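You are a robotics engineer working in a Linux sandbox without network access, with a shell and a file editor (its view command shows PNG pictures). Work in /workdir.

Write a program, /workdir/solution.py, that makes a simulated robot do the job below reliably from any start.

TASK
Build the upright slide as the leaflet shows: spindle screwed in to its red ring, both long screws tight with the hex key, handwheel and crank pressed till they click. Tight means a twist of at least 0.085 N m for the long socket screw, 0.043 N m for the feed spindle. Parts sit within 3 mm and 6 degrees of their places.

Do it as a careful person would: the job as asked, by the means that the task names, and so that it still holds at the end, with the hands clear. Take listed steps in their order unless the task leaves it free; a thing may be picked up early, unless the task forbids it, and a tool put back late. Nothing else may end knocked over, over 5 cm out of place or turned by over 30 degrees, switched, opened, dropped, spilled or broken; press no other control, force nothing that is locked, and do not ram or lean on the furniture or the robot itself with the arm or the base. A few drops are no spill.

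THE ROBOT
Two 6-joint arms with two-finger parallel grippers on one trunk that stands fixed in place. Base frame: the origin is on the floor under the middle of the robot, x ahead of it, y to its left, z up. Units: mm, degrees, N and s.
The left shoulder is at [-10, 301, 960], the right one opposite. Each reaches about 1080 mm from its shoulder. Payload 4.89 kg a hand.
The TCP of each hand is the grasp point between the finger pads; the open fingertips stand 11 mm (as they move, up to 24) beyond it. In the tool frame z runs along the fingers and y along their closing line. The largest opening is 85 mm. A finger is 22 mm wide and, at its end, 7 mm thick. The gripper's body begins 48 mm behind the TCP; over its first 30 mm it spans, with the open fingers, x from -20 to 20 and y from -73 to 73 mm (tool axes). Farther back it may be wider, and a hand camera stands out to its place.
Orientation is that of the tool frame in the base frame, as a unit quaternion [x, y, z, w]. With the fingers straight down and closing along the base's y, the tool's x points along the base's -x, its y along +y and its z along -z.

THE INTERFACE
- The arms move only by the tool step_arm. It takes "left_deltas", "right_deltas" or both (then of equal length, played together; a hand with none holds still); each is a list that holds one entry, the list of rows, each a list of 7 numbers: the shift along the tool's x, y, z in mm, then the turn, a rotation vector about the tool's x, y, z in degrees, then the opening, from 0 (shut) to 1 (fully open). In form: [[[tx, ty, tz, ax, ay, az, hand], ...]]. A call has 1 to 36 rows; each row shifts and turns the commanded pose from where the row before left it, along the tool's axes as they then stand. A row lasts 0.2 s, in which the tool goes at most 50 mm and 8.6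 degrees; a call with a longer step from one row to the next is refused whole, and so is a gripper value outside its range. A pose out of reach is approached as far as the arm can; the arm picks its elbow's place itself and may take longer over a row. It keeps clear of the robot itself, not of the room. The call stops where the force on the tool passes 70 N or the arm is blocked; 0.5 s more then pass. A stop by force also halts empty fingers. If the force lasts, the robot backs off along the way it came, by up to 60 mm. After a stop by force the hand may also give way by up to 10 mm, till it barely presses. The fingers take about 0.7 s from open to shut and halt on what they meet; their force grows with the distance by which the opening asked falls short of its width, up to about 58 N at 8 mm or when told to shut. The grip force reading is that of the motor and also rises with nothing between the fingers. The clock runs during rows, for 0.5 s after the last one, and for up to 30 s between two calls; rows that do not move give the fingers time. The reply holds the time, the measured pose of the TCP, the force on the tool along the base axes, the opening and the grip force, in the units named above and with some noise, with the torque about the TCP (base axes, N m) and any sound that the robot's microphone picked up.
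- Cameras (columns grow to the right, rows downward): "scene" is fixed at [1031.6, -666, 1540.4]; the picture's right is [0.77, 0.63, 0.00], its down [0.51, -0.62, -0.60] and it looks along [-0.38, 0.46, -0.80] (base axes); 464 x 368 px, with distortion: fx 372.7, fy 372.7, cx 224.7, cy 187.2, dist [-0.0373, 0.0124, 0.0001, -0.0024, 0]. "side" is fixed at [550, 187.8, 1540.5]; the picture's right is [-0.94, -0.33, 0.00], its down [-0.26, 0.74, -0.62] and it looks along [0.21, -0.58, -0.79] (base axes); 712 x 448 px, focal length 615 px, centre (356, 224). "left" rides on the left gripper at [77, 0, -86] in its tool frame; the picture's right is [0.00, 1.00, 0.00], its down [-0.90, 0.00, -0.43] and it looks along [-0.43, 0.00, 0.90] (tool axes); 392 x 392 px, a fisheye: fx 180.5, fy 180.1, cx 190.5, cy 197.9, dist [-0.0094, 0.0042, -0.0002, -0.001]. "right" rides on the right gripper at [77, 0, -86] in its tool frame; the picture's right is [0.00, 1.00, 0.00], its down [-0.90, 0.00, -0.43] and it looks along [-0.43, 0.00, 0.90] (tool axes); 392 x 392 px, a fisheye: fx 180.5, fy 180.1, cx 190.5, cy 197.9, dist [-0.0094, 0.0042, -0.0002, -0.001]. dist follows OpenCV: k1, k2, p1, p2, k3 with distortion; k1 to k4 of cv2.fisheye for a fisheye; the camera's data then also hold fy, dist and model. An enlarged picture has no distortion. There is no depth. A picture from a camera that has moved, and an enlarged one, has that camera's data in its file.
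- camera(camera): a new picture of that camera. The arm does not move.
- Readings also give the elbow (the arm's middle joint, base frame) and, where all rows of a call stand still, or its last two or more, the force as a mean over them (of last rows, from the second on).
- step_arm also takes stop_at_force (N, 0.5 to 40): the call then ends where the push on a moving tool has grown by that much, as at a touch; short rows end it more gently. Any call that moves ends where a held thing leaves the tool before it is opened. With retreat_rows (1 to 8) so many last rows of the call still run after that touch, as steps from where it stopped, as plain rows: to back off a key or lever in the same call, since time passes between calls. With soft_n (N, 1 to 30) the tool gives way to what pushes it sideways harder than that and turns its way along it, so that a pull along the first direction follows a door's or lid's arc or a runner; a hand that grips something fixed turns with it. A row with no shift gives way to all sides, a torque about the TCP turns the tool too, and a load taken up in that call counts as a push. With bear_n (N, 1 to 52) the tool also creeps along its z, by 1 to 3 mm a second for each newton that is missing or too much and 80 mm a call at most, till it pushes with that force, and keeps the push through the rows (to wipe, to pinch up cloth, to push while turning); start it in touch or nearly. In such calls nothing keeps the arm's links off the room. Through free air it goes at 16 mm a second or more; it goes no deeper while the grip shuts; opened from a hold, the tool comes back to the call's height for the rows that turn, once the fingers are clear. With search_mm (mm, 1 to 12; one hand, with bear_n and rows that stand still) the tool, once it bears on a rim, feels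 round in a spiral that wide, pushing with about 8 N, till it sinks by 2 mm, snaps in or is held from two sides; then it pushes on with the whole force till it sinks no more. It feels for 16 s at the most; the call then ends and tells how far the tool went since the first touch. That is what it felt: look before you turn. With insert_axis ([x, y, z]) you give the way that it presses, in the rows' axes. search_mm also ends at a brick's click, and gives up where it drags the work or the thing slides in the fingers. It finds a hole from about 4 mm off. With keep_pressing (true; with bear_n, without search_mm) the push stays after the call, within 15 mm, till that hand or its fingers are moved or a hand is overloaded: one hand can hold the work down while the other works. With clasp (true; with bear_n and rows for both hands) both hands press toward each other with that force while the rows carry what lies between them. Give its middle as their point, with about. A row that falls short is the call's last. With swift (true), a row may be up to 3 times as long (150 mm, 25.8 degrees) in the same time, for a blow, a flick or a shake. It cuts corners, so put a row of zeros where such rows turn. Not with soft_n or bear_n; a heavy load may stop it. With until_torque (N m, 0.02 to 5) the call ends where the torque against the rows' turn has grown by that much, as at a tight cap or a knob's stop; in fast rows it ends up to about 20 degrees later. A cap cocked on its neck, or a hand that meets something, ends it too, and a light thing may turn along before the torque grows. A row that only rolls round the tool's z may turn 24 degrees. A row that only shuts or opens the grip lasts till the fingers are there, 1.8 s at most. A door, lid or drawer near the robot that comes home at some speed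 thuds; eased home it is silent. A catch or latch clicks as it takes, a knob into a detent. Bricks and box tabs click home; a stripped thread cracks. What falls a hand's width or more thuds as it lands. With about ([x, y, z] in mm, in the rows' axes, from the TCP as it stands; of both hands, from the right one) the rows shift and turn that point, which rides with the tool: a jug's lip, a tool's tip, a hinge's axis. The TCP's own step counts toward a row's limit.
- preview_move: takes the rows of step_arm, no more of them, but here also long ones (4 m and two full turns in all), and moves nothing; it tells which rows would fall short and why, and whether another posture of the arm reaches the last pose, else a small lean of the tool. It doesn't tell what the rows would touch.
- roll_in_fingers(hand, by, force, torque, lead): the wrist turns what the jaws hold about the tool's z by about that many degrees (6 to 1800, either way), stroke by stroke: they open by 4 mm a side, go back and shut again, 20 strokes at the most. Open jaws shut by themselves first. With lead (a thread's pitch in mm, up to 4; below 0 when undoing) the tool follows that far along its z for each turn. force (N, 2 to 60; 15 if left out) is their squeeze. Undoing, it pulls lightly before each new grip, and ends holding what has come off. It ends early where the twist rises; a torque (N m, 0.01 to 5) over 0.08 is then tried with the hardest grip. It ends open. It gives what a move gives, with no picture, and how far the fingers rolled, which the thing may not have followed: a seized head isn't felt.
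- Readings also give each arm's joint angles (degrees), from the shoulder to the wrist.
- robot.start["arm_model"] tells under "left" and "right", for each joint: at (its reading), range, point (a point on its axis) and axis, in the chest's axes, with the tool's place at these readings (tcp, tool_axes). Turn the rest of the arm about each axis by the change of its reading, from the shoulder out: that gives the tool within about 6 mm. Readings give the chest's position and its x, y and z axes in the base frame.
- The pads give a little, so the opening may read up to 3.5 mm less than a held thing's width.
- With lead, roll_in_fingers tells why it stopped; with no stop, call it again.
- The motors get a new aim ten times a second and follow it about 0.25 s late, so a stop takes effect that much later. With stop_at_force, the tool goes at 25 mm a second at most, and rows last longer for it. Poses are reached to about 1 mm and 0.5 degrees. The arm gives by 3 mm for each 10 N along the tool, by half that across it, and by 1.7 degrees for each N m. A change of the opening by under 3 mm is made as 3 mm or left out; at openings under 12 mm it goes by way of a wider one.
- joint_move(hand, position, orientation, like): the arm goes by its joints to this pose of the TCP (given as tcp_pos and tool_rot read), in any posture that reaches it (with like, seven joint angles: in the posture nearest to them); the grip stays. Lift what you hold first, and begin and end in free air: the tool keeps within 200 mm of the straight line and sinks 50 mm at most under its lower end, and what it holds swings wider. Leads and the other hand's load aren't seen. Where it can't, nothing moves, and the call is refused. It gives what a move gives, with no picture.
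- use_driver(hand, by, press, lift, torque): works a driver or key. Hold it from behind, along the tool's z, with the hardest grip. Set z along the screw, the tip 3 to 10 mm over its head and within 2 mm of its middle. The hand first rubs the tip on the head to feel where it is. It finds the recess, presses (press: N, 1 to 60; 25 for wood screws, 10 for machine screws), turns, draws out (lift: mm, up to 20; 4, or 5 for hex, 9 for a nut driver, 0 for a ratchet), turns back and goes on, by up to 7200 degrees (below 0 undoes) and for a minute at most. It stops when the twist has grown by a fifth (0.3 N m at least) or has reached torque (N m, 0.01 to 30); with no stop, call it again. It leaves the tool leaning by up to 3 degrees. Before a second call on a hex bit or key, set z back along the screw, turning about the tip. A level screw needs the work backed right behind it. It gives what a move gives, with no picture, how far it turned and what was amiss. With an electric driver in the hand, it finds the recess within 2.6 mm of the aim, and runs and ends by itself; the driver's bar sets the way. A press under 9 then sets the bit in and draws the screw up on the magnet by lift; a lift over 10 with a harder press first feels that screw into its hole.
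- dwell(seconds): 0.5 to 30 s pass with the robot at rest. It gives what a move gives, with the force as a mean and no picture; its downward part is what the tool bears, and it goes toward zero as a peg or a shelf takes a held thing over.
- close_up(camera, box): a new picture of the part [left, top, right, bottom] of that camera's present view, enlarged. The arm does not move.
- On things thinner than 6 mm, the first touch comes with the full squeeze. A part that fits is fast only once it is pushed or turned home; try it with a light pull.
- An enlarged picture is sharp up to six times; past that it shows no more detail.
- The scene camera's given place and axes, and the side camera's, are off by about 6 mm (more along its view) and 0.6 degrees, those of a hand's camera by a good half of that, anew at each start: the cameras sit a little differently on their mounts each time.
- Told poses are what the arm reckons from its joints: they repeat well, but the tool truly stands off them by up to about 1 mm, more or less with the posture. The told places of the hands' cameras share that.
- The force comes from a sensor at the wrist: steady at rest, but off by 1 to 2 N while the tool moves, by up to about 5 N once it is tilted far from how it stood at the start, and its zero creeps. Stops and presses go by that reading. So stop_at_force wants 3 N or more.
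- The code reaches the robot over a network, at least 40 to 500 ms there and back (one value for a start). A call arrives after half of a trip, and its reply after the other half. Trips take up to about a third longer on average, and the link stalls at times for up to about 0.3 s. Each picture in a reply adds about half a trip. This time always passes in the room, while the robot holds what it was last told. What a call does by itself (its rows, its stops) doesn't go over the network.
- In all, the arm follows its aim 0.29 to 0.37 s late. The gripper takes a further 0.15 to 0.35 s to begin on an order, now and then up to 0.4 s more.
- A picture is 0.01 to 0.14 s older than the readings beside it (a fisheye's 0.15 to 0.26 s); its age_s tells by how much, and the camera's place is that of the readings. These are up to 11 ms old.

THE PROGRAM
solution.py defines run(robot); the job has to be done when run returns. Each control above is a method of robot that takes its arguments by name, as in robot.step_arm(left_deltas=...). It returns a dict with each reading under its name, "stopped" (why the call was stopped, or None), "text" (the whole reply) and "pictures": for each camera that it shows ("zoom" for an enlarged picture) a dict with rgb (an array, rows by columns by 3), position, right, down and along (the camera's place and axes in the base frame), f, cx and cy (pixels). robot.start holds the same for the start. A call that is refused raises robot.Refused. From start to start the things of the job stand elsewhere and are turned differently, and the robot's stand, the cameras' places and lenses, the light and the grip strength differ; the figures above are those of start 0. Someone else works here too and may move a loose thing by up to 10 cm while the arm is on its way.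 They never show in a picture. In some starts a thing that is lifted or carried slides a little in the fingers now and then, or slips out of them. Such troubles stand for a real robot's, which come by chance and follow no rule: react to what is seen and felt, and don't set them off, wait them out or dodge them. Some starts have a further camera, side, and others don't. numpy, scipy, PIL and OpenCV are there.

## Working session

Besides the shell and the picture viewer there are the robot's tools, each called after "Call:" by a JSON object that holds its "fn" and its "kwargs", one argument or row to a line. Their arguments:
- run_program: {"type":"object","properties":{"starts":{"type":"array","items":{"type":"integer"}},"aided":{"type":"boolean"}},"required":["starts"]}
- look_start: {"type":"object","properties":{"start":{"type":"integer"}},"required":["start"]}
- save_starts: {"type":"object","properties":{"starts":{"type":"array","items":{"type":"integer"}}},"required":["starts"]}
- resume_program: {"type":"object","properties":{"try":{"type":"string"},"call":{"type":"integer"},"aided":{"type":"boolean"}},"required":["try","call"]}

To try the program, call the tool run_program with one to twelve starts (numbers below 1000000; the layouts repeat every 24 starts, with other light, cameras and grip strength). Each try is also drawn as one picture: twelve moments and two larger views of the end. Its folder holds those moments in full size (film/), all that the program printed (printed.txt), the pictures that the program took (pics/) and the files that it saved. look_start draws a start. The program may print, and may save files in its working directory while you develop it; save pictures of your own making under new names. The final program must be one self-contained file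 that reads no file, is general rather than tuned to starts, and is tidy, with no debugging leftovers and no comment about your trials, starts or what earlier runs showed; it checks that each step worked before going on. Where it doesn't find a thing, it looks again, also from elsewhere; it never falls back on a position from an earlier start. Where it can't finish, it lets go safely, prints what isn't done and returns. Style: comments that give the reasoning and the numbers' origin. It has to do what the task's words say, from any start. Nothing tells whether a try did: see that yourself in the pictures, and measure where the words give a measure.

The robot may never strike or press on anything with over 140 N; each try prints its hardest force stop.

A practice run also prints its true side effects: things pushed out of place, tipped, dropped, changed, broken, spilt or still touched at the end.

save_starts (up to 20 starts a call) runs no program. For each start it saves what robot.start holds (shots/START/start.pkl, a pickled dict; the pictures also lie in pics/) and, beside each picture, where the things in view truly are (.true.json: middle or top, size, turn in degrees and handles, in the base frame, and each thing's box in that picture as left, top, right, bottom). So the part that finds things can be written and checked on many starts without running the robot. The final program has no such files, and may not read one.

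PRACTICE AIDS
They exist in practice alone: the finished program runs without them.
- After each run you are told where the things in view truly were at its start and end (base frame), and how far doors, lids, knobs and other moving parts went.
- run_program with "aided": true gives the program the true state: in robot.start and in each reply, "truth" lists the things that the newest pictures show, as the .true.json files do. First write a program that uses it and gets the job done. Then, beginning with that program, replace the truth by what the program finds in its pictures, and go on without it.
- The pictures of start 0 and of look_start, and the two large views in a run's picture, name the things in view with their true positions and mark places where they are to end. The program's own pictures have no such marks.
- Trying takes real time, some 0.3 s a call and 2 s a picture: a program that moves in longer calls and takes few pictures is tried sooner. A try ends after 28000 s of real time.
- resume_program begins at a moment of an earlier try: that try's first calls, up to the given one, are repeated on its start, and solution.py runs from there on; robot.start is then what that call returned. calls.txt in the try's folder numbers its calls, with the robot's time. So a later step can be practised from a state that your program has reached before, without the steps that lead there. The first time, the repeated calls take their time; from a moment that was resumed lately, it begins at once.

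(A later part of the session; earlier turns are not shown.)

```bash
cd /workdir && cat p5_grasp.py && sed -n 1,400p p6_job.py
```

```text
# ----------------------------------------------------------------------------------- grasps

# The spot of a part that the pads hold, how far below it the fingertips reach, its width, and
# the direction in which they close; none means any diameter.  A part is fitted by its first
# grip, which is high enough for the fingers to clear what is built.  The others are for moving it.
Grip = namedtuple("Grip", "spot bite width direction", defaults=[None])
GRIPS = {
    "foot": [Grip((0, 0, 11), 9, 76, Y)],
    "column": [Grip((0, 0, z), 9, 14) for z in (90, 50, 10)],
    "buffer ring": [Grip((0, 0, 4), 4, 24)],
    "table": [Grip((0, -4, 28), 8, 34, Y), Grip((0, -4, 28), 8, 76, X)],
    "spindle": [Grip((0, 0, z), 7, 10) for z in (69, 20, 8)],
    "thrust ring": [Grip((0, 0, 4), 4, 20)],
    "head plate": [Grip((0, 0, 8), 6, 32, Y), Grip((0, 0, 8), 6, 76, X)],
    "screw": [Grip((0, 0, 121), 7, 10), *[Grip((0, 0, z), 7, 6) for z in (60, 95, 30, 8)]],
    # Gripped lengthwise, the key's handle hides none of its shaft from the camera.
    "key": [Grip((0, 0, 98), 22, 68, X), Grip((0, 0, 98), 22, 16, Y), Grip((0, 0, 45), 7, 5.4)],
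    "collar": [Grip((0, 0, 6), 4, 26)],
    "handwheel": [Grip((0, 0, 10), 7, 54)],
    "crank": [Grip((0, 0, 28), 7, 13), Grip((0, 0, 28), 7, 36, Z)],
}
PAD_HALF_WIDTH = 11
HOVER = 25  # the last stretch down to a part is guarded
LEAST_GAP = 2.0  # places are known to about 1 mm
# How much wider than the part the fingers open, and how far aside they stand, as room gets tight.
SQUEEZES = ((14, 0), (7, 0), (7, 1), (7, -1), (7, 2.5), (7, -2.5), (7, 4), (7, -4))
RELEASE_GAP = 4  # on each side, on letting go
Grasp = namedtuple("Grasp", "pose width opening hold")
EVERY_SPIN = range(0, 360, 15)


def grasp_pose(part, grip, yaw, lean, floor):
    """The tool's pose for a grasp whose fingertips stay above `floor`."""
    tip = tip_reach(grip.width)
    spot, axes = carry(part.pose, grip.spot), tool_pose((0, 0, 0), yaw, lean)[:3, :3]
    closing = axes[:, 1] if part.pose[2, 2] < 0.9 else 0 * Y
    spot += closing * (closing @ (part.middle - spot))
    slope = axes[2, 0]
    # Leaning pads reach down only with one corner, so that is the one to put beside the spot.
    position = spot - axes @ [-np.clip(14 * slope, -7, 7), 0, tip - 3]
    corner = axes @ [-PAD_HALF_WIDTH * np.sign(slope), 0, tip]
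    position[2] = max(floor, spot[2] - grip.bite) - corner[2]
    # What leans in its rack is taken at that lean, so that it comes to lie along the fingers.
    askew = np.cross(Z, part.pose[:3, 2]) * (part.pose[2, 2] > 0.9)
    return turn(askew, np.degrees(1), spot) @ tool_pose(position, yaw, lean)


def closing_yaws(part, direction, first):
    """The hand's yaws at which level pads lie flat on the part; `first` is one for a round part."""
    axis = part.pose[:3, 2]
    if direction is None:
        return first + np.arange(0, 360, 10) if abs(axis[2]) > 0.9 else (heading(axis), heading(-axis))
    normal = part.pose[:3, :3] @ direction
    return (heading(normal) + 90, heading(normal) - 90) if abs(normal[2]) < 0.2 else ()


def grasps(hand, part, leans, grip, margin=ARM_MARGIN):
    """The grasps that the arm reaches and that have room, roomiest first for each lean in turn."""
    bench = hand.bench
    obstacles, with_bench = hand.obstacles(ignore=[part, bench.fixtures[0]]), hand.obstacles(ignore=[part])

    def with_room(centred):
        for slack, aside in SQUEEZES:
            pose, opening = centred @ shift(aside * X), min(grip.width + slack, FULL_OPENING)
            pose[2, 3] = centred[2, 3]
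            gap = min(hand.clearance(shift(z * Z) @ pose, obstacles, opening, None, 10, margin) for z in (0, HOVER))
            if gap >= LEAST_GAP and hand.clearance(pose, with_bench, opening, None, 1, margin) > 0:
                cost = (length(rotation_between(hand.pose, pose)) / 90 - gap - slack / 3 + abs(aside)
                        + 2 * (not sees_from_above(hand, pose, part.middle)))
                return [(cost, Grasp(pose, grip.width, opening, inverse(pose) @ part.pose))]
            if gap < -2 and (slack, aside) == SQUEEZES[1]:
                break
        return []

    bottom = max(bench.height, part.corners()[:, 2].min())
    for lean, floor in itertools.product(leans, (1.2, 4)):
        # Yaws count from the racks, so that the fingers fit in between them.
        options = [option for yaw in closing_yaws(part, grip.direction, heading(bench.frame[:3, 0]))
                   for option in with_room(grasp_pose(part, grip, yaw, lean, bottom + floor))]
        yield from (grasp for _, grasp in sorted(options, key=lambda option: option[0]))


def sees_from_above(hand, pose, point):
    """Whether the arm can hold its camera straight over a point with the hand turned like this."""
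    return hand.posture(moved_to(pose, point + 160 * Z - pose[:3, :3] @ hand.mount[:3, 3])) is not None


def best_placing(hand, part, hold, width, places, lift):
    """Of these poses for a held part, the one that leaves the hand the most room; None if none does."""
    obstacles, best, best_cost = hand.obstacles(ignore=[part]), None, np.inf
    for place in places:
        pose = place @ inverse(hold)
        posture = hand.posture(pose)
        if posture and pose[2, 2] < -0.17 and hand.posture(shift(lift * Z) @ pose):
            # The fingertips may come as close to the bench as they were in picking the part up.
            gap = hand.clearance(shift(Z) @ pose, obstacles, min(width + 2 * RELEASE_GAP, FULL_OPENING), enough=8)
            cost = (abs(posture[0]) / 90 - gap + 100 * length(place[2, :2]) * (place[2, 2] > 0.9)
                    + 2 * (not sees_from_above(hand, pose, place[:3, 3] + 20 * Z)))
            if gap >= 1.2 and cost < best_cost:
                best, best_cost = place, cost
    return best


# ------------------------------------------------------------------------------------ finding

class Lookout:
    """Keeps what is known of the bench up to date."""

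    def __init__(self, robot):
        self.robot, self.bench = robot, Bench()
        self.hands = [Hand(robot, name, self.bench) for name in ("left", "right")]
        self.hands[0].other, self.hands[1].other = self.hands[::-1]
        self.hand = None  # the one that works
        self.built = []  # the foot and what has been fitted
        self.lost = []  # the parts whose places aren't known
        self.pictures = []  # of surveys that did not find them all
        self.setbacks = 0  # in all
        self.tries = 0  # that have failed at the present step

    def named(self, kind):
        return [part for part in self.bench.parts if part.name == kind]

    def unfitted(self, kind):
        for part in self.named(kind):
            if part not in self.built:
                return part
        raise Setback(f"the {kind} has not been found")

    @property
    def foot(self):
        return self.built[0] if self.built else self.unfitted("foot")

    @property
    def key(self):
        return self.unfitted("key")

    def find_bench(self):
        """Finds the racks, picks the nearer arm for the work and calibrates its camera."""
        pictures, bench = self.robot.start["pictures"], self.bench
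        if self.setbacks:
            for hand in self.hands:
                hand.draw_in()
            pictures = {name: self.robot.camera(camera=name)["pictures"][name] for name in pictures}
        score, frame = rack_guesses([Picture(data) for data in pictures.values()])[0]
        if score < 0.15:
            raise Setback("the racks are not to be seen")
        bench.set_frame(frame)
        hand = self.hand = min(self.hands, key=lambda hand: length(hand.shoulder - bench.middle))
        hand.other.park()
        hand.set_fingers(0)
        picture = hand.look(Thing(RACKS, frame).middle, 230, 270)

        def fit_racks(frame, plays):
            found = match(picture, Thing(RACKS, frame), plays)
            if found.quality < 0.5:
                raise Setback("the racks are not where they seemed to be")
            bench.set_frame(found.pose)

        def column_tops():
            return np.array([column.top for column in self.named("column")])

        fit_racks(frame, flat_play(Thing(RACKS, frame).middle, 30, 6) + [Play(Z, 8)])
        sightings = hand.sight(column_tops())
        tops = hand.calibrate(sightings, column_tops(), height_error=10)
        # Pictures give the height to 2 mm only, which is too coarse for the flat parts.
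        tops += hand.touch(tops[0]) * Z
        hand.rise(15)
        tops = hand.calibrate(sightings, tops, height_error=0.1)
        picture.pose = picture.tool @ hand.mount
        fit_racks(shift((tops - column_tops()).mean(0)) @ bench.frame, flat_play(tops.mean(0), 1, 2))
        self.lost = [Thing(SHAPES[kind], None, kind) for kind in LOOSE_PARTS]

    def overview(self):
        """Pictures that cover the mat; after a setback they are taken from other places."""
        self.bench.unsurveyed = True
        if self.hand.held is None:
            self.hand.set_fingers(0)
        aside = 40 * upright((0, 0, 0), 140 * self.setbacks)[:3, 0] * (self.setbacks > 0)
        pictures = []
        # The fingers hide a corner of each picture, so the views overlap by half.
        for row, y in enumerate((90, -60, -210, -360)):
            for x in (-20, 95, 210)[::(-1) ** row]:
                with contextlib.suppress(Unreachable):
                    pictures.append(self.hand.look(carry(self.bench.frame, aside + [x, y, 0]), 290, 320))
        return pictures

    def survey(self):
        """Looks over the mat for the parts whose places aren't known, the large ones first."""
        self.pictures = self.pictures[-12:] + self.overview()
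        self.bench.find_leaflet(self.pictures)
        for part in sorted(self.lost, key=lambda part: -np.prod(part.shape.high - part.shape.low)):
            poses = self.bench.recognise(self.pictures, part)
            if part.has_fallen:  # with so many ways to lie, only a close look tells
                poses.sort(key=lambda pose: sum(length(pose[:3, 3] - spot) < 25 for spot in part.missed_at))
                poses = filter(lambda pose: pose is not None, (self.look_for(part, pose) for pose in poses[:4]))
            pose = next(iter(poses), None)
            if pose is not None:
                part.pose, part.hole = pose, None
            if pose is not None or part.hole:  # what is not on the mat may be in its hole after all
                self.lost.remove(part)
                self.bench.parts.append(part)
        if self.lost:
            missing = ", ".join(part.name for part in self.lost)
            for part in self.lost:
                part.has_fallen = True
            # It may have been taken for another part, so the next survey starts afresh.
            for part in self.loose():
                self.lose(part)
            raise Setback(f"not found: {missing}")
        self.bench.unsurveyed, self.pictures = False, []

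    def look_for(self, part, pose):
        """How a fallen part lies that is thought to have about this pose; None if it isn't there."""
        spot, field = Thing(part.shape, pose).middle, length(part.shape.high - part.shape.low) + 50
        with contextlib.suppress(Unreachable):
            picture = self.hand.look(spot, field, max(160, 1.45 * field))
            return next(iter(self.bench.recognise([picture], part, least_quality=0.72)), None)
        return None

    def loose(self):
        """The parts that lie on the mat."""
        return [part for part in self.bench.parts
                if part not in self.built and part is not self.hand.held and not part.hole]

    def lose(self, part):
        self.bench.parts.remove(part)
        self.lost.append(part)

    def find_again(self, picture, part):
        """The pose of a part that lies on the mat near where it was, or None."""
        found = match_lying(picture, part, 10, 8)
        if found.quality < 0.9:
            found = max(found, match_lying(picture, part, 30, 15), key=lambda found: found.quality)
        # A block that has been pushed along itself still has three quarters of its edges in
        # line.  Only once it has been searched for in vain is a low quality put down to the light.
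        return found.pose if found.quality > (0.8 if self.tries < 2 else 0.6) else None

    def inspect(self, part):
        """Measures a part that is not yet fitted from straight above."""
        top = part.middle + (part.corners()[:, 2].max() - part.middle[2]) * Z
        field = 2 * length(part.corners()[:, :2] - top[:2]).max() + 20
        picture = self.hand.look(top, field, max(160, 1.45 * field)).behind(self.bench.known)
        if part.hole:
            pivot = carry(part.pose, part.hole.depth / 2 * Z)
            plays = [Play(Z, 12, pivot)] * (part.name == "key")
            lean = min(np.degrees(2 / part.hole.depth), 8)  # the holes are up to 2 mm too wide
            found = match(picture, part, plays + [Play(axis, lean, pivot) for axis in (X, Y)])
            pose = found.pose if found.quality > 0.6 else None
        else:
            pose = self.find_again(picture, part)
        if pose is None:
            self.lose(part)
            raise Setback(f"the {part.name} is not where it was")
        part.pose = pose
        if part.name == "handwheel":
            hole = shift([CRANK_OFFSET, 0, part.shape.high[2]])
            spin = max(range(0, 360, 3),
                       key=lambda spin: edge_fit(picture, Thing(CRANK_HOLE, part.pose @ turn(Z, spin) @ hole)))
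            part.pose = part.pose @ turn(Z, spin)
            part.pose = match(picture, part, [Play(Z, 3, part.position)]).pose

    def look_at_foot(self, like=None):
        """A picture from high enough over the slide for its upper parts not to hide the foot."""
        top = self.foot.top
        stack = max(part.corners()[:, 2].max() for part in self.built) - top[2]
        return self.hand.look(top, 170, 250 + stack * (stack > 110), like)

    def track_foot(self, like=None):
        """Measures the foot afresh and moves all that is built with it."""
        foot = self.foot
        pose = self.find_again(self.look_at_foot(like).behind(self.bench.parts), foot)
        motion = (self.search_foot() if pose is None else pose) @ inverse(foot.pose)
        for part in self.built:
            part.pose = motion @ part.pose

    def search_foot(self):
        """The pose of a foot that has been pushed aside, which is taken to turn it but little."""
        pictures, was = self.overview(), self.foot.pose
        pose = next(iter(self.bench.recognise(pictures, self.foot, instead_of=self.built)), None)
        self.bench.unsurveyed = False
        if pose is None:
            raise Setback("the foot is not to be found")
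        return pose if pose[:3, 0] @ was[:3, 0] > 0 else pose @ turn(Z, 180)

    def aim(self, marks, like):
        """The motion that takes these faces from where they should be to where they are seen."""
        expected = np.array([mark.position for mark in marks])
        middle = expected.mean(0)
        picture = self.hand.look(middle, 45 + length(expected[-1] - expected[0]), 140, like).behind(self.built)
        found = [match(picture, mark, flat_play(mark.position, 4.5)) for mark in marks]
        if min(mark.quality for mark in found) < 0.5:
            raise Setback("the seat is not to be seen")
        seen = np.array([mark.pose[:3, 3] for mark in found])
        spin = wrapped(heading(seen[-1] - seen[0]) - heading(expected[-1] - expected[0]))
        return shift(seen.mean(0) - middle) @ turn(Z, spin, middle)


# ----------------------------------------------------------------------------------- handling

NUDGES = [0 * X] + [0.8 * upright((0, 0, 0), angle)[:3, 0] for angle in (0, 120, 240, 60, 180, 300)]
HEIGHT_SLACK = 2.0  # felt heights repeat to 0.7 mm, and the arm is off by up to 1 mm
FITTING_LEANS = (0, 10, -10)
ANY_LEAN = (0, 15, -15, 25, -25, 35, -35, 45, -45, 55, -55)
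TIPPING_LEANS = (20, -20, 35, -35, 45, -45)  # a part that lies is stood up by a quarter turn of the hand
LAYING_LEANS = (0, 15, -15, 30, -30, 45, -45, -55, -65, -75)  # past 45, the camera would touch the mat


def leaning(hold, lean):
    """How a part that is held like this stands if the hand has this lean."""
    return tool_pose((0, 0, 0), 0, lean) @ hold


class Handler(Lookout):
    """Picks parts up and puts them down."""

    def __init__(self, robot):
        super().__init__(robot)
        self.bad_grasps = []  # the tool's poses at grasps that have just gone wrong
        self.origin = None  # the pose and hole from which the held part was taken

    def plans(self, part, places, lift):
        """The grasps with which a part can be taken up and fitted at one of the places."""
        leans = FITTING_LEANS if part.pose[2, 2] > 0.9 else TIPPING_LEANS
        if part.hole and part is self.key:  # it can't be moved nearer first
            leans = FITTING_LEANS + (20, -20, 30, -30)
        verdicts = {}
        for grasp in grasps(self.hand, part, leans, GRIPS[part.name][0]):
            # Grasps that differ only by a round part's own spin fare alike at the places.
            kind = (grasp.hold[:3, 2:] if len(places) > 2 else grasp.hold[:3]).round(1) + 0.0
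            if kind.tobytes() not in verdicts:
                verdicts[kind.tobytes()] = best_placing(self.hand, part, grasp.hold, grasp.width, places, lift)
            if verdicts[kind.tobytes()] is not None:
                yield grasp

    def is_usable(self, grasp):
        """Whether there is a way to a grasp and it is unlike those that have gone wrong."""
        return (all(length(rotation_between(grasp.pose, pose)) > 12 or length((grasp.pose - pose)[:3, 3]) > 25
                    for pose in self.bad_grasps) and self.hand.route(self.approach(grasp)) is not None)

    def approach(self, grasp):
        return self.hand.raised(shift(HOVER * Z) @ grasp.pose, grasp.pose[2, 3] + HOVER + 15)

    def fetch(self, part, places, lift):
        """Takes up a part such that it can be fitted at one of the places from `lift` above."""
        for _ in range(4):
            self.inspect(part)
            grasp = next(filter(self.is_usable, itertools.islice(self.plans(part, places, lift), 10)), None)
            if grasp is not None:
                return self.pick(part, grasp)
            if part.hole:
                break
            self.relocate(part, lambda: any(self.plans(part, places, lift)))
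        self.bad_grasps.clear()
        raise Setback(f"no way to take hold of the {part.name}")

    def pick(self, part, grasp):
        hand, hole = self.hand, part.hole
        hand.travel(self.approach(grasp))
        hand.set_fingers(grasp.opening)
        hand.settle(shift(HOVER * Z) @ grasp.pose, within=0.5)
        self.bad_grasps.append(grasp.pose)
        if hand.lower(hand.pose[2, 3] - grasp.pose[2, 3], force=6, step=2.5):
            short = hand.pose[2, 3] - grasp.pose[2, 3]
            hand.rise(1 if short < 2 else HOVER)
            if short >= 2:
                raise Setback(f"the fingers met something above the {part.name}")
        hand.set_fingers(0)
        if not -4 < hand.width - grasp.width < 2.5:
            hand.set_fingers(grasp.opening)
            hand.rise(HOVER)
            raise Setback(f"the fingers did not close on the {part.name}")
        self.bad_grasps.clear()
        self.origin = part.pose, hole
        # Closing has centred the part between the pads.
        hold = inverse(hand.pose) @ part.pose
        hand.held, hand.held_width, hand.is_askew, part.hole = part, hand.width, False, None
        hand.hold = hand.rough_hold = shift(-(hold - grasp.hold)[1, 3] * Y) @ hold
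        lift = hole.depth + 10 if hole else 18
        if hole and not hand.posture(shift(lift * Z) @ hand.pose):
            hand.line(self.tipping(hole) @ hand.pose)
        hand.rise(lift, step=8)

    def tipping(self, hole):
        """The lean toward the shoulder that a hole in the rack allows; it adds 8 mm to the reach."""
        inward = (self.hand.shoulder - hole.pose[:3, 3]) * [1, 1, 0]
        return turn(np.cross(Z, inward / length(inward)), 1.5, carry(hole.pose, hole.depth / 2 * Z))

    def free_spots(self, part):
        """Points on the mat and well in reach at which a part can lie; near and roomy ones come first."""
        hand, bench = self.hand, self.bench
        spots = carry(bench.frame, [[x, y, 0] for x in range(-40, 250, 25) for y in range(-440, 140, 25)])
        reach = length((spots - hand.shoulder)[:, :2])
        room = bench.room(spots, [part]) - np.sort(part.shape.high - part.shape.low)[1] / 2
        fixed = hand.obstacles(ignore=bench.parts)
        arm_room = [hand.arm_gap(tool_pose(spot + 30 * Z, 0), fixed, 30) for spot in spots]
        usable = (reach > 520) & (reach < 840) & (room > 12) & (np.array(arm_room) > ARM_MARGIN + 8)
        cost = length(spots - part.middle) - 6 * np.minimum(room, 60) + 2 * np.maximum(reach - 760, 0)
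        return spots[usable][np.argsort(cost[usable])][:60]

    def free_places(self, part):
        """Poses at those points, the right way up."""
        rest = rests(part.name)[0]
        yaw = heading(part.pose[:3, :3] @ rest[0, :3])
        return [upright(spot, yaw + spin) @ rest
                for spot in self.free_spots(part) for spin in sorted(range(-150, 181, 30), key=abs)]

    def any_grasps(self, part, leans=ANY_LEAN):
        """Grasps that will do for moving a part; the hand leans and the arm comes as close as need be."""
        for margin, grip in itertools.product((ARM_MARGIN, ARM_MARGIN / 2), GRIPS[part.name]):
            yield from itertools.islice(grasps(self.hand, part, leans, grip, margin), 6)

    def find_move(self, part, suits, places=None):
        """A grasp and a place with which a loose part can be moved to where it `suits`, or None."""
        options = list(itertools.islice(filter(self.is_usable, self.any_grasps(part)), 6))
        for place in (places or self.free_places(part)) * bool(options):
            if self.bench.gap(part, place) > 10:
                grasp = next((grasp for grasp in options if best_placing(
                    self.hand, part, grasp.hold, grasp.width, [place], HOVER) is not None), None)
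                if grasp is not None and suppose(part, suits, pose=place):
                    return grasp, place
        return None

    def move(self, part, suits):
        """Moves a loose part that has just been inspected to where it `suits`; False if it can't."""
        found = self.find_move(part, suits)
        if found:
            self.pick(part, found[0])
            self.set_down([found[1]])
        return bool(found)

    def relocate(self, part, suits):
        """Moves a loose part to where it `suits`, or else moves what stands in the way of that."""
        if self.move(part, suits):
            return
        for other in sorted([self.key, *self.loose()], key=lambda other: length(other.middle - part.middle)):
            # The key goes back to its rack afterward, so the new place has to suit with it there.
            wanted = functools.partial(suppose, other, suits, pose=other.pose) if other.hole else suits
            found = other is not part and suppose(other, functools.partial(self.find_move, part, wanted),
                                                  pose=shift(-500 * Z) @ other.pose)
            if not found:
                continue
            is_free = functools.partial(self.find_move, part, wanted, [found[1]])
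            if other.hole:
                self.stand(other, [(hole, [spin]) for hole in self.key_holes(part) for spin in (90, -90, 0)
                                   if suppose(other, is_free, pose=hole.pose @ turn(Z, spin))])
                self.inspect(part)
                self.move(part, wanted)
                return self.return_key()
            self.inspect(other)
            if self.move(other, is_free):
                return
        self.bad_grasps.clear()
        raise Setback(f"the {part.name} is out of reach")

    def key_holes(self, part):
        """Where the key can stand while a part is moved: in its rack or in the loose head plate."""
        holes = [self.key.hole, *self.bench.free_holes("screw")]
        for plate in self.named("head plate"):
            if plate in self.loose() and plate is not part:
                poses = [plate.pose @ shift(x * X) for x in BOTH_COLUMNS]
                poses.sort(key=lambda pose: length(pose[:3, 3] - self.hand.shoulder))
                holes += [Hole(pose, plate.shape.high[2], PLATE_HOLE) for pose in poses]
        return holes

    def placing(self, places, lift):
        hand = self.hand
        place = best_placing(hand, hand.held, hand.hold, hand.width, places, lift)
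        if place is None:
            raise Setback(f"no room to put the {hand.held.name} in place")
        return place

    def check_hold(self):
        """Measures the held part; against another background if it doesn't stand out, or after a setback."""
        hand = self.hand
        for spin in (0, 50, -100)[self.tries % 2:]:
            if spin:
                hand.travel(hand.raised(turn(Z, spin, hand.pose[:3, 3]) @ hand.pose, hand.pose[2, 3] + 20))
            if hand.measure_hold():
                return
        hand.is_askew = True
        raise Setback(f"the {hand.held.name} is not to be made out in the fingers")

    def hover(self, place, entry):
        """Brings the held part over a place, and measures it there: it may have slid on the way."""
        hand = self.hand
        for _ in range(3):
            before = hand.hold
            poses = [shift((entry + gap) * Z) @ place @ inverse(before) for gap in (18, 12)]
            hand.travel(next(filter(hand.posture, poses), poses[-1]))
            if not hand.measure_hold(is_at_seat=True):
                self.check_hold()
            elif length((hand.hold - before)[:3, 3]) < 2:
                return
        raise Setback(f"the {hand.held.name} does not stay put in the fingers")

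    def descend(self, goal):
        """Lowers the held part toward a pose until it is felt.

        Over a long way the arm drifts by enough to lean the loose slide, so that is taken in
        stages, each of which brings the gripped spot back into line.
        """
```

```bash
cd /workdir && sed -n 400,920p p6_job.py
```

```text
        """
        hand, part = self.hand, self.hand.held
        spot, aside = GRIPS[part.name][0].spot, 0 * X
        distance = part.position[2] - goal[2, 3]
        stages = int(distance / 30) + 1
        for _ in range(stages):
            if hand.line(shift(aside - distance / stages * Z) @ hand.pose, 1.6, stop_at_force=8, soft_n=3):
                return
            aside = (carry(goal, spot) - carry(part.pose, spot)) * [1, 1, 0]

    def lower_onto(self, place, entry, is_rest=True):
        """Lowers the held part to a place that it starts to enter `entry` higher.

        The hand is sent well below a place where the part should come to rest, so that it is
        felt there.  If it is held up on the way, it is lifted a little and tried slightly aside.
        """
        hand, part = self.hand, self.hand.held
        if part.shape.is_rod:
            self.check_hold()  # while its tip is still clear of the seat
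        self.hover(place, entry)
        height, slack = entry + 1, min(3, 0.7 * entry)
        for nudge in NUDGES:
            hand.settle(shift(nudge + (height + 2) * Z) @ place @ inverse(hand.hold), hand.hold[:3, 3])
            self.descend(shift(nudge - 9 * is_rest * Z) @ place)
            if part.position[2] - place[2, 3] >= slack:
                hand.measure_hold(is_at_seat=True)  # it may have slid, or been turned by a touch on the rim
            height = part.position[2] - place[2, 3]
            if abs(height) < slack:
                return
            if height < 0:
                break
        if part.name in ("spindle", "screw") and height < 10:
            # A thread catches at the first touch, and would bring the whole slide along.
            hand.line(turn(Z, 100, part.position) @ hand.pose)
        hand.rise(entry + 18 - height, step=5)
        raise Setback(f"the {part.name} does not go home")

    def let_go(self, place):
        hand = self.hand
        part, hand.held = hand.held, None
        hand.pause()  # a part that is let go while it still rocks may jump
        hand.set_fingers(min(hand.width + 2 * RELEASE_GAP + 1, FULL_OPENING))
        part.pose = place
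        hand.back_off()

    def set_down(self, places):
        """Puts the held part on the mat, at the first of the places that has room for the hand."""
        hand = self.hand
        place = next((place for place in places if best_placing(
            hand, hand.held, hand.hold, hand.width, [place], HOVER) is not None), None)
        if place is None:
            raise Setback(f"no room to put the {hand.held.name} down")
        hand.travel(shift(18 * Z) @ place @ inverse(hand.hold))
        hand.measure_hold()
        hand.settle(shift(10 * Z) @ place @ inverse(hand.hold), within=1)
        if not hand.lower(20, force=6, step=1.6):
            raise Setback("the mat was not felt")
        self.let_go(place)

    def stand(self, part, options):
        """Stands a part in a hole: the first of the options (hole, spins) that the hand can manage."""
        hand = self.hand
        for hole, spins in options:
            places = [lean @ hole.pose @ turn(Z, spin) for lean in (np.eye(4), self.tipping(hole)) for spin in spins]
            lift = hole.depth + 12
            if hand.held is not part:
                if part.hole and not any(self.plans(part, places, lift)):
                    continue
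                self.fetch(part, places, lift)
            place = best_placing(hand, part, hand.hold, hand.width, places, lift)
            if place is not None:
                mouth = Thing(hole.mouth, hole.pose @ shift(hole.depth * Z))
                place = self.aim([mouth], place @ inverse(hand.hold)) @ place
                self.origin = place, hole  # if it slips now, that is where it is likely to land
                self.lower_onto(place, hole.depth)
                part.hole = hole
                return self.let_go(place)
        raise Setback(f"no hole to stand the {part.name} in")

    def return_key(self):
        """Puts the key back as it stood at first, unless it is there."""
        key, home = self.key, self.bench.holes["key"][0]
        if key.hole is not home or length(rotation_between(key.pose, home.pose)) > 20:
            self.stand(key, [(home, [0])])

    def laying_poses(self, lean):
        """The poses, the roomiest first, in which the leaning hand or its load all but touches the mat."""
        hand, part, options = self.hand, self.hand.held, []
        obstacles, with_bench = hand.obstacles(ignore=self.bench.fixtures[:1]), hand.obstacles()
        load, opening = carry(hand.hold, part.shape.surface(8)), round(min(hand.width + 12, FULL_OPENING))
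        low = carry(tool_pose((0, 0, 0), 0, lean), np.vstack([gripper(opening)[1], load]))[:, 2].min()
        for spot, yaw in itertools.product(self.free_spots(part), range(0, 360, 20)):
            pose = tool_pose(spot + (2 - low) * Z, yaw, lean)
            pose = shift((spot - carry(pose, load).mean(0)) * [1, 1, 0]) @ pose
            if hand.arm_gap(pose, with_bench) >= ARM_MARGIN:
                gap = hand.clearance(pose, obstacles, opening, load, 25)
                options += [(gap + min(self.bench.room(spot, [part]), 80) / 4, pose)] * int(gap > 8)
        return [pose for _, pose in sorted(options, key=lambda option: -option[0])]

    def shed(self):
        """Lays a part that is held askew on the mat by feel, as nearly the right way up as may be."""
        hand, part = self.hand, self.hand.held
        for lean in sorted(LAYING_LEANS, key=lambda lean: abs(topple(part.name, leaning(hand.hold, lean)))):
            for pose in self.laying_poses(lean)[:12]:
                height = max(HOVER, hand.pose[2, 3] - pose[2, 3])
                if hand.posture(shift(height * Z) @ pose) and hand.route(shift(height * Z) @ pose) is not None:
                    hand.travel(shift(height * Z) @ pose)
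                    hand.lower(height + 30, force=5, step=2.5)
                    part.has_fallen = True
                    return self.let_go(part.pose)
        raise Setback(f"no room to put the {part.name} down")

    def recover(self, part):
        """Finds a part that has fallen, and gets it to lie on the mat as a loose part should."""
        for _ in range(5):
            if part.hole:
                self.inspect(part)
                break
            pose = self.look_for(part, part.pose)
            if pose is None:
                self.lose(part)
                raise Setback(f"the {part.name} is not where it was")
            part.pose = pose
            # The third row of a pose holds its tilt and its height.
            lies_flat = any(np.allclose(pose[2] - [0, 0, 0, self.bench.height], rest[2], atol=0.02)
                            for rest in rests(part.name))
            if lies_flat and topple(part.name, pose) < 0.5:
                break
            self.rescue(part)
        else:
            raise Setback(f"the {part.name} does not come to lie properly")
        part.has_fallen = False

    def rescue(self, part):
        """Lays a part that has toppled or lies on top of something on a clear spot.

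        Taken up with the hand leaning one way and let go with it leaning the other, it turns by
        up to 120 degrees, after which even one that was on its back drops the right way up.
        """
        def rights_it(grasp):
            return min(topple(part.name, leaning(grasp.hold, lean)) for lean in LAYING_LEANS) < 0.7

        options = self.any_grasps(part)
        if topple(part.name, part.pose) > 0.5:
            righting = (grasp for lean in (45, -45, 35, -35, 20, -20) for grasp in self.any_grasps(part, [lean]))
            options = itertools.chain(filter(rights_it, righting), options)
        grasp = next(filter(self.is_usable, options), None)
        try:
            if grasp is None:
                self.bad_grasps.clear()
                raise Setback(f"no way to take hold of the {part.name}")
            self.pick(part, grasp)
        except Setback:
            part.missed_at.append(part.position)
            if len(part.missed_at) % 2 == 0:  # it may be something else that lies here
                self.lose(part)
            raise
        self.hand.is_askew = True
        self.shed()

    def put_away(self):
        """Frees the hand of what it holds."""
        part = self.hand.held
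        if part is None:
            return
        if self.hand.is_askew:  # so high up, it clears all else however it hangs
            self.hand.rise(max(self.bench.height + 300 - self.hand.pose[2, 3], 0), stop_at_force=10)
            self.shed()
        elif part is self.key:
            self.return_key()
        elif part.name in RACK_HOLES:
            self.stand(part, [(hole, EVERY_SPIN) for hole in self.bench.free_holes(part.name)])
        else:
            self.set_down(self.free_places(part))


# ---------------------------------------------------------------------------------------- job

# Where a part goes on the foot: its x, the height of its underside when home and when it first
# meets its seat, the faces to aim by with their x and height, and the ways it may be turned.
Seat = namedtuple("Seat", "kind x home entry marks spins", defaults=[EVERY_SPIN])
COLUMN_TOPS = [(COLUMN_TOP, x, 112) for x in BOTH_COLUMNS]
COLUMN_SEATS = [Seat("column", x, 12, 22, [(FOOT_HOLE, x, 22)]) for x in BOTH_COLUMNS]
RING_SEATS = [Seat("buffer ring", x, 22, 112, [(COLUMN_TOP, x, 112)]) for x in BOTH_COLUMNS]
TABLE_SEAT = Seat("table", 0, 30, 112, COLUMN_TOPS, [0])
SPINDLE_SEAT = Seat("spindle", 0, 70, 72, [(NUT_MOUTH, 0, 72)])
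THRUST_SEAT = Seat("thrust ring", 0, 104.5, 146, COLUMN_TOPS)
PLATE_SEAT = Seat("head plate", 0, 108, 146, COLUMN_TOPS, [0, 180])
SCREW_SEATS = [Seat("screw", x, 12, 124, [(PLATE_HOLE, x, 124)]) for x in BOTH_COLUMNS]
COLLAR_SEAT = Seat("collar", 0, 124, 146, [(SPINDLE_TOP, 0, 146)])
WHEEL_SEAT = Seat("handwheel", 0, 138.2, 146, [(COLLAR_TOP, 0, 136)], [0])
CRANK_SEAT = Seat("crank", CRANK_OFFSET, 146, 153, [(CRANK_HOLE, CRANK_OFFSET, 153)])
FINISHED_SLIDE = Shape().solid((-58, 58), (-38, 38), (0, 22)).solid((-44, 44), (-32, 32), (0, 160))
RING_FALL = 24  # the palm would meet the column's top 18 mm before a buffer ring is down
# Threads: the way down to the stop, the pitch, and a twist of about twice what counts as tight.
SPINDLE_TRAVEL, SPINDLE_PITCH, SPINDLE_TWIST = 9.0, 1.5, 0.1
SCREW_TRAVEL, SCREW_PITCH, SCREW_TWIST, SOCKET_DEPTH = 6.0, 1.0, 0.15, 4.0
STROKE_START, STROKE = 160, 300  # five flats of the hexagon, so the key fits again where it began
PRESS_FORCES = (25, 38, 50)  # push fits take up to 45 N
ATTEMPTS = 12


class Job(Handler):
    """The steps of the leaflet."""

    def has_room(self):
        """Whether the hand can fit the table, lift the screws in and turn the key where the foot stands."""
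        hand, pose = self.hand, self.foot.pose
        obstacles = hand.obstacles(ignore=[self.foot])

        def is_clear(x, z, yaws, room):
            tools = (pose @ tool_pose((x, 0, z), yaw) for yaw in yaws)
            return (hand.clearance(tool, obstacles, 68, None, room, ARM_MARGIN + 8) >= room for tool in tools)

        yaws = heading(pose[:3, 3] - hand.shoulder) - heading(pose[:3, 0]) + np.arange(-150, 151, 60)
        return (all(all(is_clear(x, 230, yaws, 15)) and sum(is_clear(x, 310, yaws, 15)) > 3 for x in BOTH_COLUMNS)
                and any(is_clear(0, 73, (0, 180), 5)))

    def has_spare_room(self):
        """Whether the foot has room even if it is set down a little off its place."""
        return all(suppose(self.foot, self.has_room, pose=shift(3 * way) @ self.foot.pose) for way in (X, -X, Y, -Y))

    def ready_foot(self):
        self.put_away()
        self.return_key()
        for _ in range(4):
            self.inspect(self.foot)
            if self.has_room():
                # The foot is labelled on both sides, so the slots may as well face the robot.
                if self.foot.pose[:3, 1] @ (self.foot.position - self.hand.shoulder) < 0:
                    self.foot.pose = self.foot.pose @ turn(Z, 180)
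                self.built = [self.foot]
                return
            self.relocate(self.foot, self.has_spare_room)
        raise Setback("no room round the foot")

    def lay_out(self):
        """Brings round the parts that the arm could not get at past the finished slide."""
        def is_open(part):
            return suppose(self.foot, lambda: any(self.any_grasps(part)), shape=FINISHED_SLIDE)

        self.put_away()
        for part in itertools.filterfalse(is_open, self.loose()):
            self.inspect(part)
            self.move(part, functools.partial(is_open, part))

    def bring(self, seat, fall=0):
        """Fetches a part and holds it on its seat, or `fall` above; returns it and its place."""
        hand, entry = self.hand, seat.entry - seat.home - fall

        def places():
            return [self.foot.pose @ upright([seat.x, 0, seat.home + fall], spin) for spin in seat.spins]

        # Where trying again has not helped, a new grasp may.
        if hand.held is None or hand.held.name != seat.kind or self.tries in (2, 4):
            self.put_away()
            self.return_key()
            self.fetch(self.unfitted(seat.kind), places(), entry + 12)
        part, like = hand.held, self.placing(places(), entry + 12) @ inverse(hand.hold)
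        self.track_foot(like)
        marks = [Thing(shape, self.foot.pose @ shift([x, 0, z])) for shape, x, z in seat.marks]
        place = self.aim(marks, like) @ self.placing(places(), entry + 12)
        home = shift(-fall * Z) @ place
        try:
            self.lower_onto(place, entry, is_rest=not fall)
        except Dropped:
            part.pose = home
            if not self.is_seated(part):
                raise
        self.built.append(part)
        return part, home

    def fit(self, seat, fall=0):
        """Fits a part; one that could not be felt home is looked at afterward."""
        part, home = self.bring(seat, fall)
        if self.hand.held:
            self.let_go(home)
        if fall and not self.is_seated(part):
            self.built.remove(part)
            raise Dropped(part)

    def is_seated(self, part):
        """Whether a picture of the slide shows the part where it should be."""
        picture = self.look_at_foot()
        if part.name == "buffer ring":  # half hidden by its column, but unmistakably red
            return picture.likeness(COLOURS[part.name], around(carry(part.pose, 8 * Z), 20)).max() > 0.4
        return match(picture.behind(self.built), part, flat_play(part.position, 1)).quality > 0.75

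    def screw_in_spindle(self):
        """Rolls the spindle in by hand until its red ring stops it, and feels that it is down."""
        hand, spindle = self.hand, self.built[-1]
        if hand.held is spindle and length(carry(hand.hold, [0 * Z, 70 * Z])[:, :2]).max() > 1.5:
            self.let_go(spindle.pose)  # the wrist has to roll about the spindle's own axis
        if hand.held is not spindle:
            self.track_foot()
            self.close_round(spindle)
        hand.held = None
        for _ in range(5):
            stopped = hand.call("roll_in_fingers", hand=hand.name, by=1800, force=20,
                                torque=SPINDLE_TWIST, lead=SPINDLE_PITCH)
            if stopped:
                break
        hand.opening = hand.width
        hand.back_off()
        spindle.pose = self.foot.pose @ shift((SPINDLE_SEAT.home - SPINDLE_TRAVEL) * Z)
        proud = hand.touch(spindle.top)
        hand.rise(15)
        if not stopped or "twist" not in stopped or proud > HEIGHT_SLACK:
            spindle.pose = shift(max(proud, 0) * Z) @ spindle.pose
            raise Setback("the spindle is not down to its ring")

    def close_round(self, part):
        """Puts the open fingers round a fitted part."""
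        hand = self.hand
        grasp = next(grasps(hand, part, [0], GRIPS[part.name][0]), None)
        if grasp is None:
            raise Setback(f"no room for the fingers round the {part.name}")
        hand.travel(shift(HOVER * Z) @ grasp.pose)
        hand.set_fingers(grasp.opening)
        hand.settle(shift(HOVER * Z) @ grasp.pose)
        if hand.lower(HOVER, force=6, step=2.5):
            hand.rise(HOVER)
            raise Setback(f"the fingers met something above the {part.name}")

    def tighten(self, seat):
        """Drives a screw down with the key, which is taken anew from its rack if it has slid."""
        spot = carry(self.foot.pose, seat.x * X)
        screw = min(self.named("screw"), key=lambda screw: length(screw.position - spot))
        for _ in range(8):
            if self.hand.held is not self.key or self.hand.slide > SLIDE:
                self.put_away()
            self.bring_key(screw)
            try:
                if self.drive(screw, self.foot.position[2] + seat.home - SCREW_TRAVEL):
                    return
            except Dropped:
                pose = moved_to(self.key.pose, screw.top - SOCKET_DEPTH * Z)
                self.origin = pose, Hole(pose, SOCKET_DEPTH, SCREW_HEAD)  # it may well stand in the socket
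                raise
        raise Setback("the key does not stay put in the fingers")

    def bring_key(self, screw):
        """Holds the key over a screw's socket."""
        hand = self.hand
        if hand.held is None:
            if not self.key.hole:  # where it lies, it can't be gripped from behind
                self.return_key()
            self.fetch(self.key, [upright(screw.top, spin) for spin in EVERY_SPIN], 18)
        self.track_foot()
        screw.pose = self.aim([Thing(SCREW_HEAD, shift(screw.top))], self.stroke_start(screw.top)) @ screw.pose
        self.check_hold()  # here, since the black tip would not show against the black plate
        if length(hand.hold[:2, 2]) > np.radians(3):
            self.put_away()
            raise Setback("the key has turned in the fingers")
        hand.travel(shift(18 * Z) @ self.stroke_start(screw.top))
        hand.measure_hold(is_at_seat=True)

    def stroke_start(self, tip):
        """The tool's pose with the key's tip at this point and the wrist wound back for a stroke."""
        hand = self.hand
        pose = tool_pose(tip, heading(tip - hand.shoulder))
        for _ in range(3):
            pose = shift(tip - carry(pose, hand.hold[:3, 3])) @ pose
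            posture = hand.posture(pose)
            if posture is None:
                raise Setback("the screw is out of reach")
            pose = pose @ turn(Z, posture[0] - STROKE_START)
        return shift(tip - carry(pose, hand.hold[:3, 3])) @ pose

    def drive(self, screw, bottom):
        """Turns a screw stroke by stroke until the twist rises with the screw at height `bottom`.

        The socket's countersink centres a tip that comes within 1 mm.  There the key takes the
        screw along by friction, and drops in as soon as their flats line up.  A stroke in which
        the key does not sink has missed the countersink, and the next is tried a little aside.
        Returns False if the key has slid too far in the fingers to go on.
        """
        hand, key = self.hand, self.hand.held
        aim = tip = screw.top
        nudges = iter(NUDGES[1:])
        for _ in range(24):
            if hand.slide > SLIDE:
                return False
            hand.settle(self.stroke_start(tip + 4 * Z), hand.hold[:3, 3], within=0.5)
            hand.lower(18, force=4, step=1.5, soft_n=1.5)
            start, idle = key.position, hand.reading("torque")[2]
            stopped = hand.roll(STROKE, about=hand.hold[:3, 3].tolist(), bear_n=6, soft_n=2,
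                                until_torque=0.7 * SCREW_TWIST)
            sunk = start[2] - key.position[2]
            is_tight = stopped and self.pull_tight(bottom + screw.shape.high[2], idle)
            if is_tight or sunk > 0.45:
                left = (screw.position[2] - bottom) * (not is_tight) - STROKE / 360 * SCREW_PITCH
                screw.pose = shift((bottom + max(left, 0) - screw.position[2]) * Z) @ screw.pose
            top = max(screw.top[2], key.position[2] + SOCKET_DEPTH)
            self.draw_key(top)
            if is_tight:
                return True
            nudge = 0 * X if sunk > 0.45 else next(nudges, None)
            if nudge is None:
                break
            tip = (start if sunk > 0.45 else aim + 1.7 * nudge) * [1, 1, 0] + top * Z
            hand.roll(hand.side * hand.reading("joint angles")[-1] - STROKE_START)
        raise Setback("the screw does not come tight")

    def pull_tight(self, top, idle):
        """After a stroke has been stopped: whether the screw's head is down at `top` and bears the twist."""
        hand = self.hand
        hand.measure_hold(is_at_seat=True)
        is_tight = False
        if hand.held.position[2] + SOCKET_DEPTH - top < HEIGHT_SLACK:
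            # A stop slackens the twist, so it is built up again and read at rest.
            for _ in range(5):
                hand.roll(6, rest=3)
                is_tight = hand.reading("torque")[2] - idle > SCREW_TWIST
                if is_tight:
                    break
        hand.roll(-5)  # under twist the key might bind in the socket and lift the slide
        return is_tight

    def draw_key(self, top):
        """Lifts the key's tip clear of a screw's head, however far the key slides in the fingers."""
        hand = self.hand
        for _ in range(4):
            lacking = top + 4 - hand.held.position[2]
            if lacking < 1.5:
                return
            # The push has wound the arm up by 3 mm, which the lift has to make good as well.
            hand.play([[0, 0, -(lacking + 3) / 2, 0, 0, 0]] * 2)
            hand.measure_hold(is_at_seat=True)

    def press(self):
        """Presses the part last fitted with shut fingertips, harder and harder until it clicks."""
        hand, part = self.hand, self.built[-1]
        hand.touch(part.top)
        hand.sounds.clear()
        for force in PRESS_FORCES:
            hand.play([np.zeros(6)] * 10, bear_n=force)
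            if hand.sounds:
                break
        hand.back_off()
        if not hand.sounds:
            raise Setback(f"the {part.name} did not click")
        part.pose = shift(-1.2 * Z) @ part.pose

    def clear_hands(self):
        self.put_away()
        self.return_key()
        self.hand.travel(self.hand.raised(self.hand.pose, self.bench.height + 300))

    def give_up(self):
        """Puts down what is held, if need be right below the hand, and takes the hand away."""
        hand = self.hand

        def release():
            if hand.held is not None:
                hand.lower(hand.pose[2, 3] - self.bench.height, force=6)
                self.let_go(hand.held.pose)

        if hand is not None:
            for step in (self.put_away, self.put_away, release, self.return_key, release,
                         functools.partial(hand.rise, 100, stop_at_force=10)):
                with contextlib.suppress(Setback):
                    step()

    def steps(self):
        do = functools.partial
        return [("finding the bench", self.find_bench),
                ("setting out the foot", self.ready_foot),
                ("laying the parts out", self.lay_out),
                *[("fitting a column", do(self.fit, seat)) for seat in COLUMN_SEATS],
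                *[("fitting a buffer ring", do(self.fit, seat, RING_FALL)) for seat in RING_SEATS],
                ("fitting the table", do(self.fit, TABLE_SEAT)),
                ("starting the spindle", do(self.bring, SPINDLE_SEAT)),
                ("screwing the spindle in", self.screw_in_spindle),
                ("fitting the thrust ring", do(self.fit, THRUST_SEAT)),
                ("fitting the head plate", do(self.fit, PLATE_SEAT)),
                *[("putting a screw in", do(self.fit, seat)) for seat in SCREW_SEATS],
                *[("tightening a screw", do(self.tighten, seat)) for seat in SCREW_SEATS],
                ("putting the key back", self.return_key),
                ("fitting the collar", do(self.fit, COLLAR_SEAT)),
                ("fitting the handwheel", do(self.fit, WHEEL_SEAT)),
                ("pressing the handwheel home", self.press),
                ("fitting the crank", do(self.fit, CRANK_SEAT)),
                ("pressing the crank home", self.press),
                ("clearing the hands", self.clear_hands)]

    def attempt(self, step):
        """Tries a step until it works; False if it never does."""
        is_cornered = False
        for self.tries in range(ATTEMPTS):
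            try:
                if is_cornered:
                    self.hand.regroup()
                if self.hand and self.hand.is_askew:
                    self.put_away()
                if self.lost:
                    self.survey()
                for part in [part for part in self.bench.parts if part.has_fallen]:
                    self.recover(part)
                step()
                return True
            except Setback as trouble:
                print(f"  setback: {trouble}")
                self.setbacks += 1
                is_cornered = isinstance(trouble, Unreachable)
                if isinstance(trouble, Dropped):
                    # It is looked for where it came from first, and then all over the mat.
                    trouble.part.pose, trouble.part.hole = self.origin
                    trouble.part.has_fallen = True
        return False


def run(robot):
    job = Job(robot)
    steps = job.steps()
    for number, (name, step) in enumerate(steps):
        if not job.attempt(step):
            job.give_up()
            print("Not done:", "; ".join(name for name, _ in steps[number:]))
            return
    print("The upright slide is built.")
```

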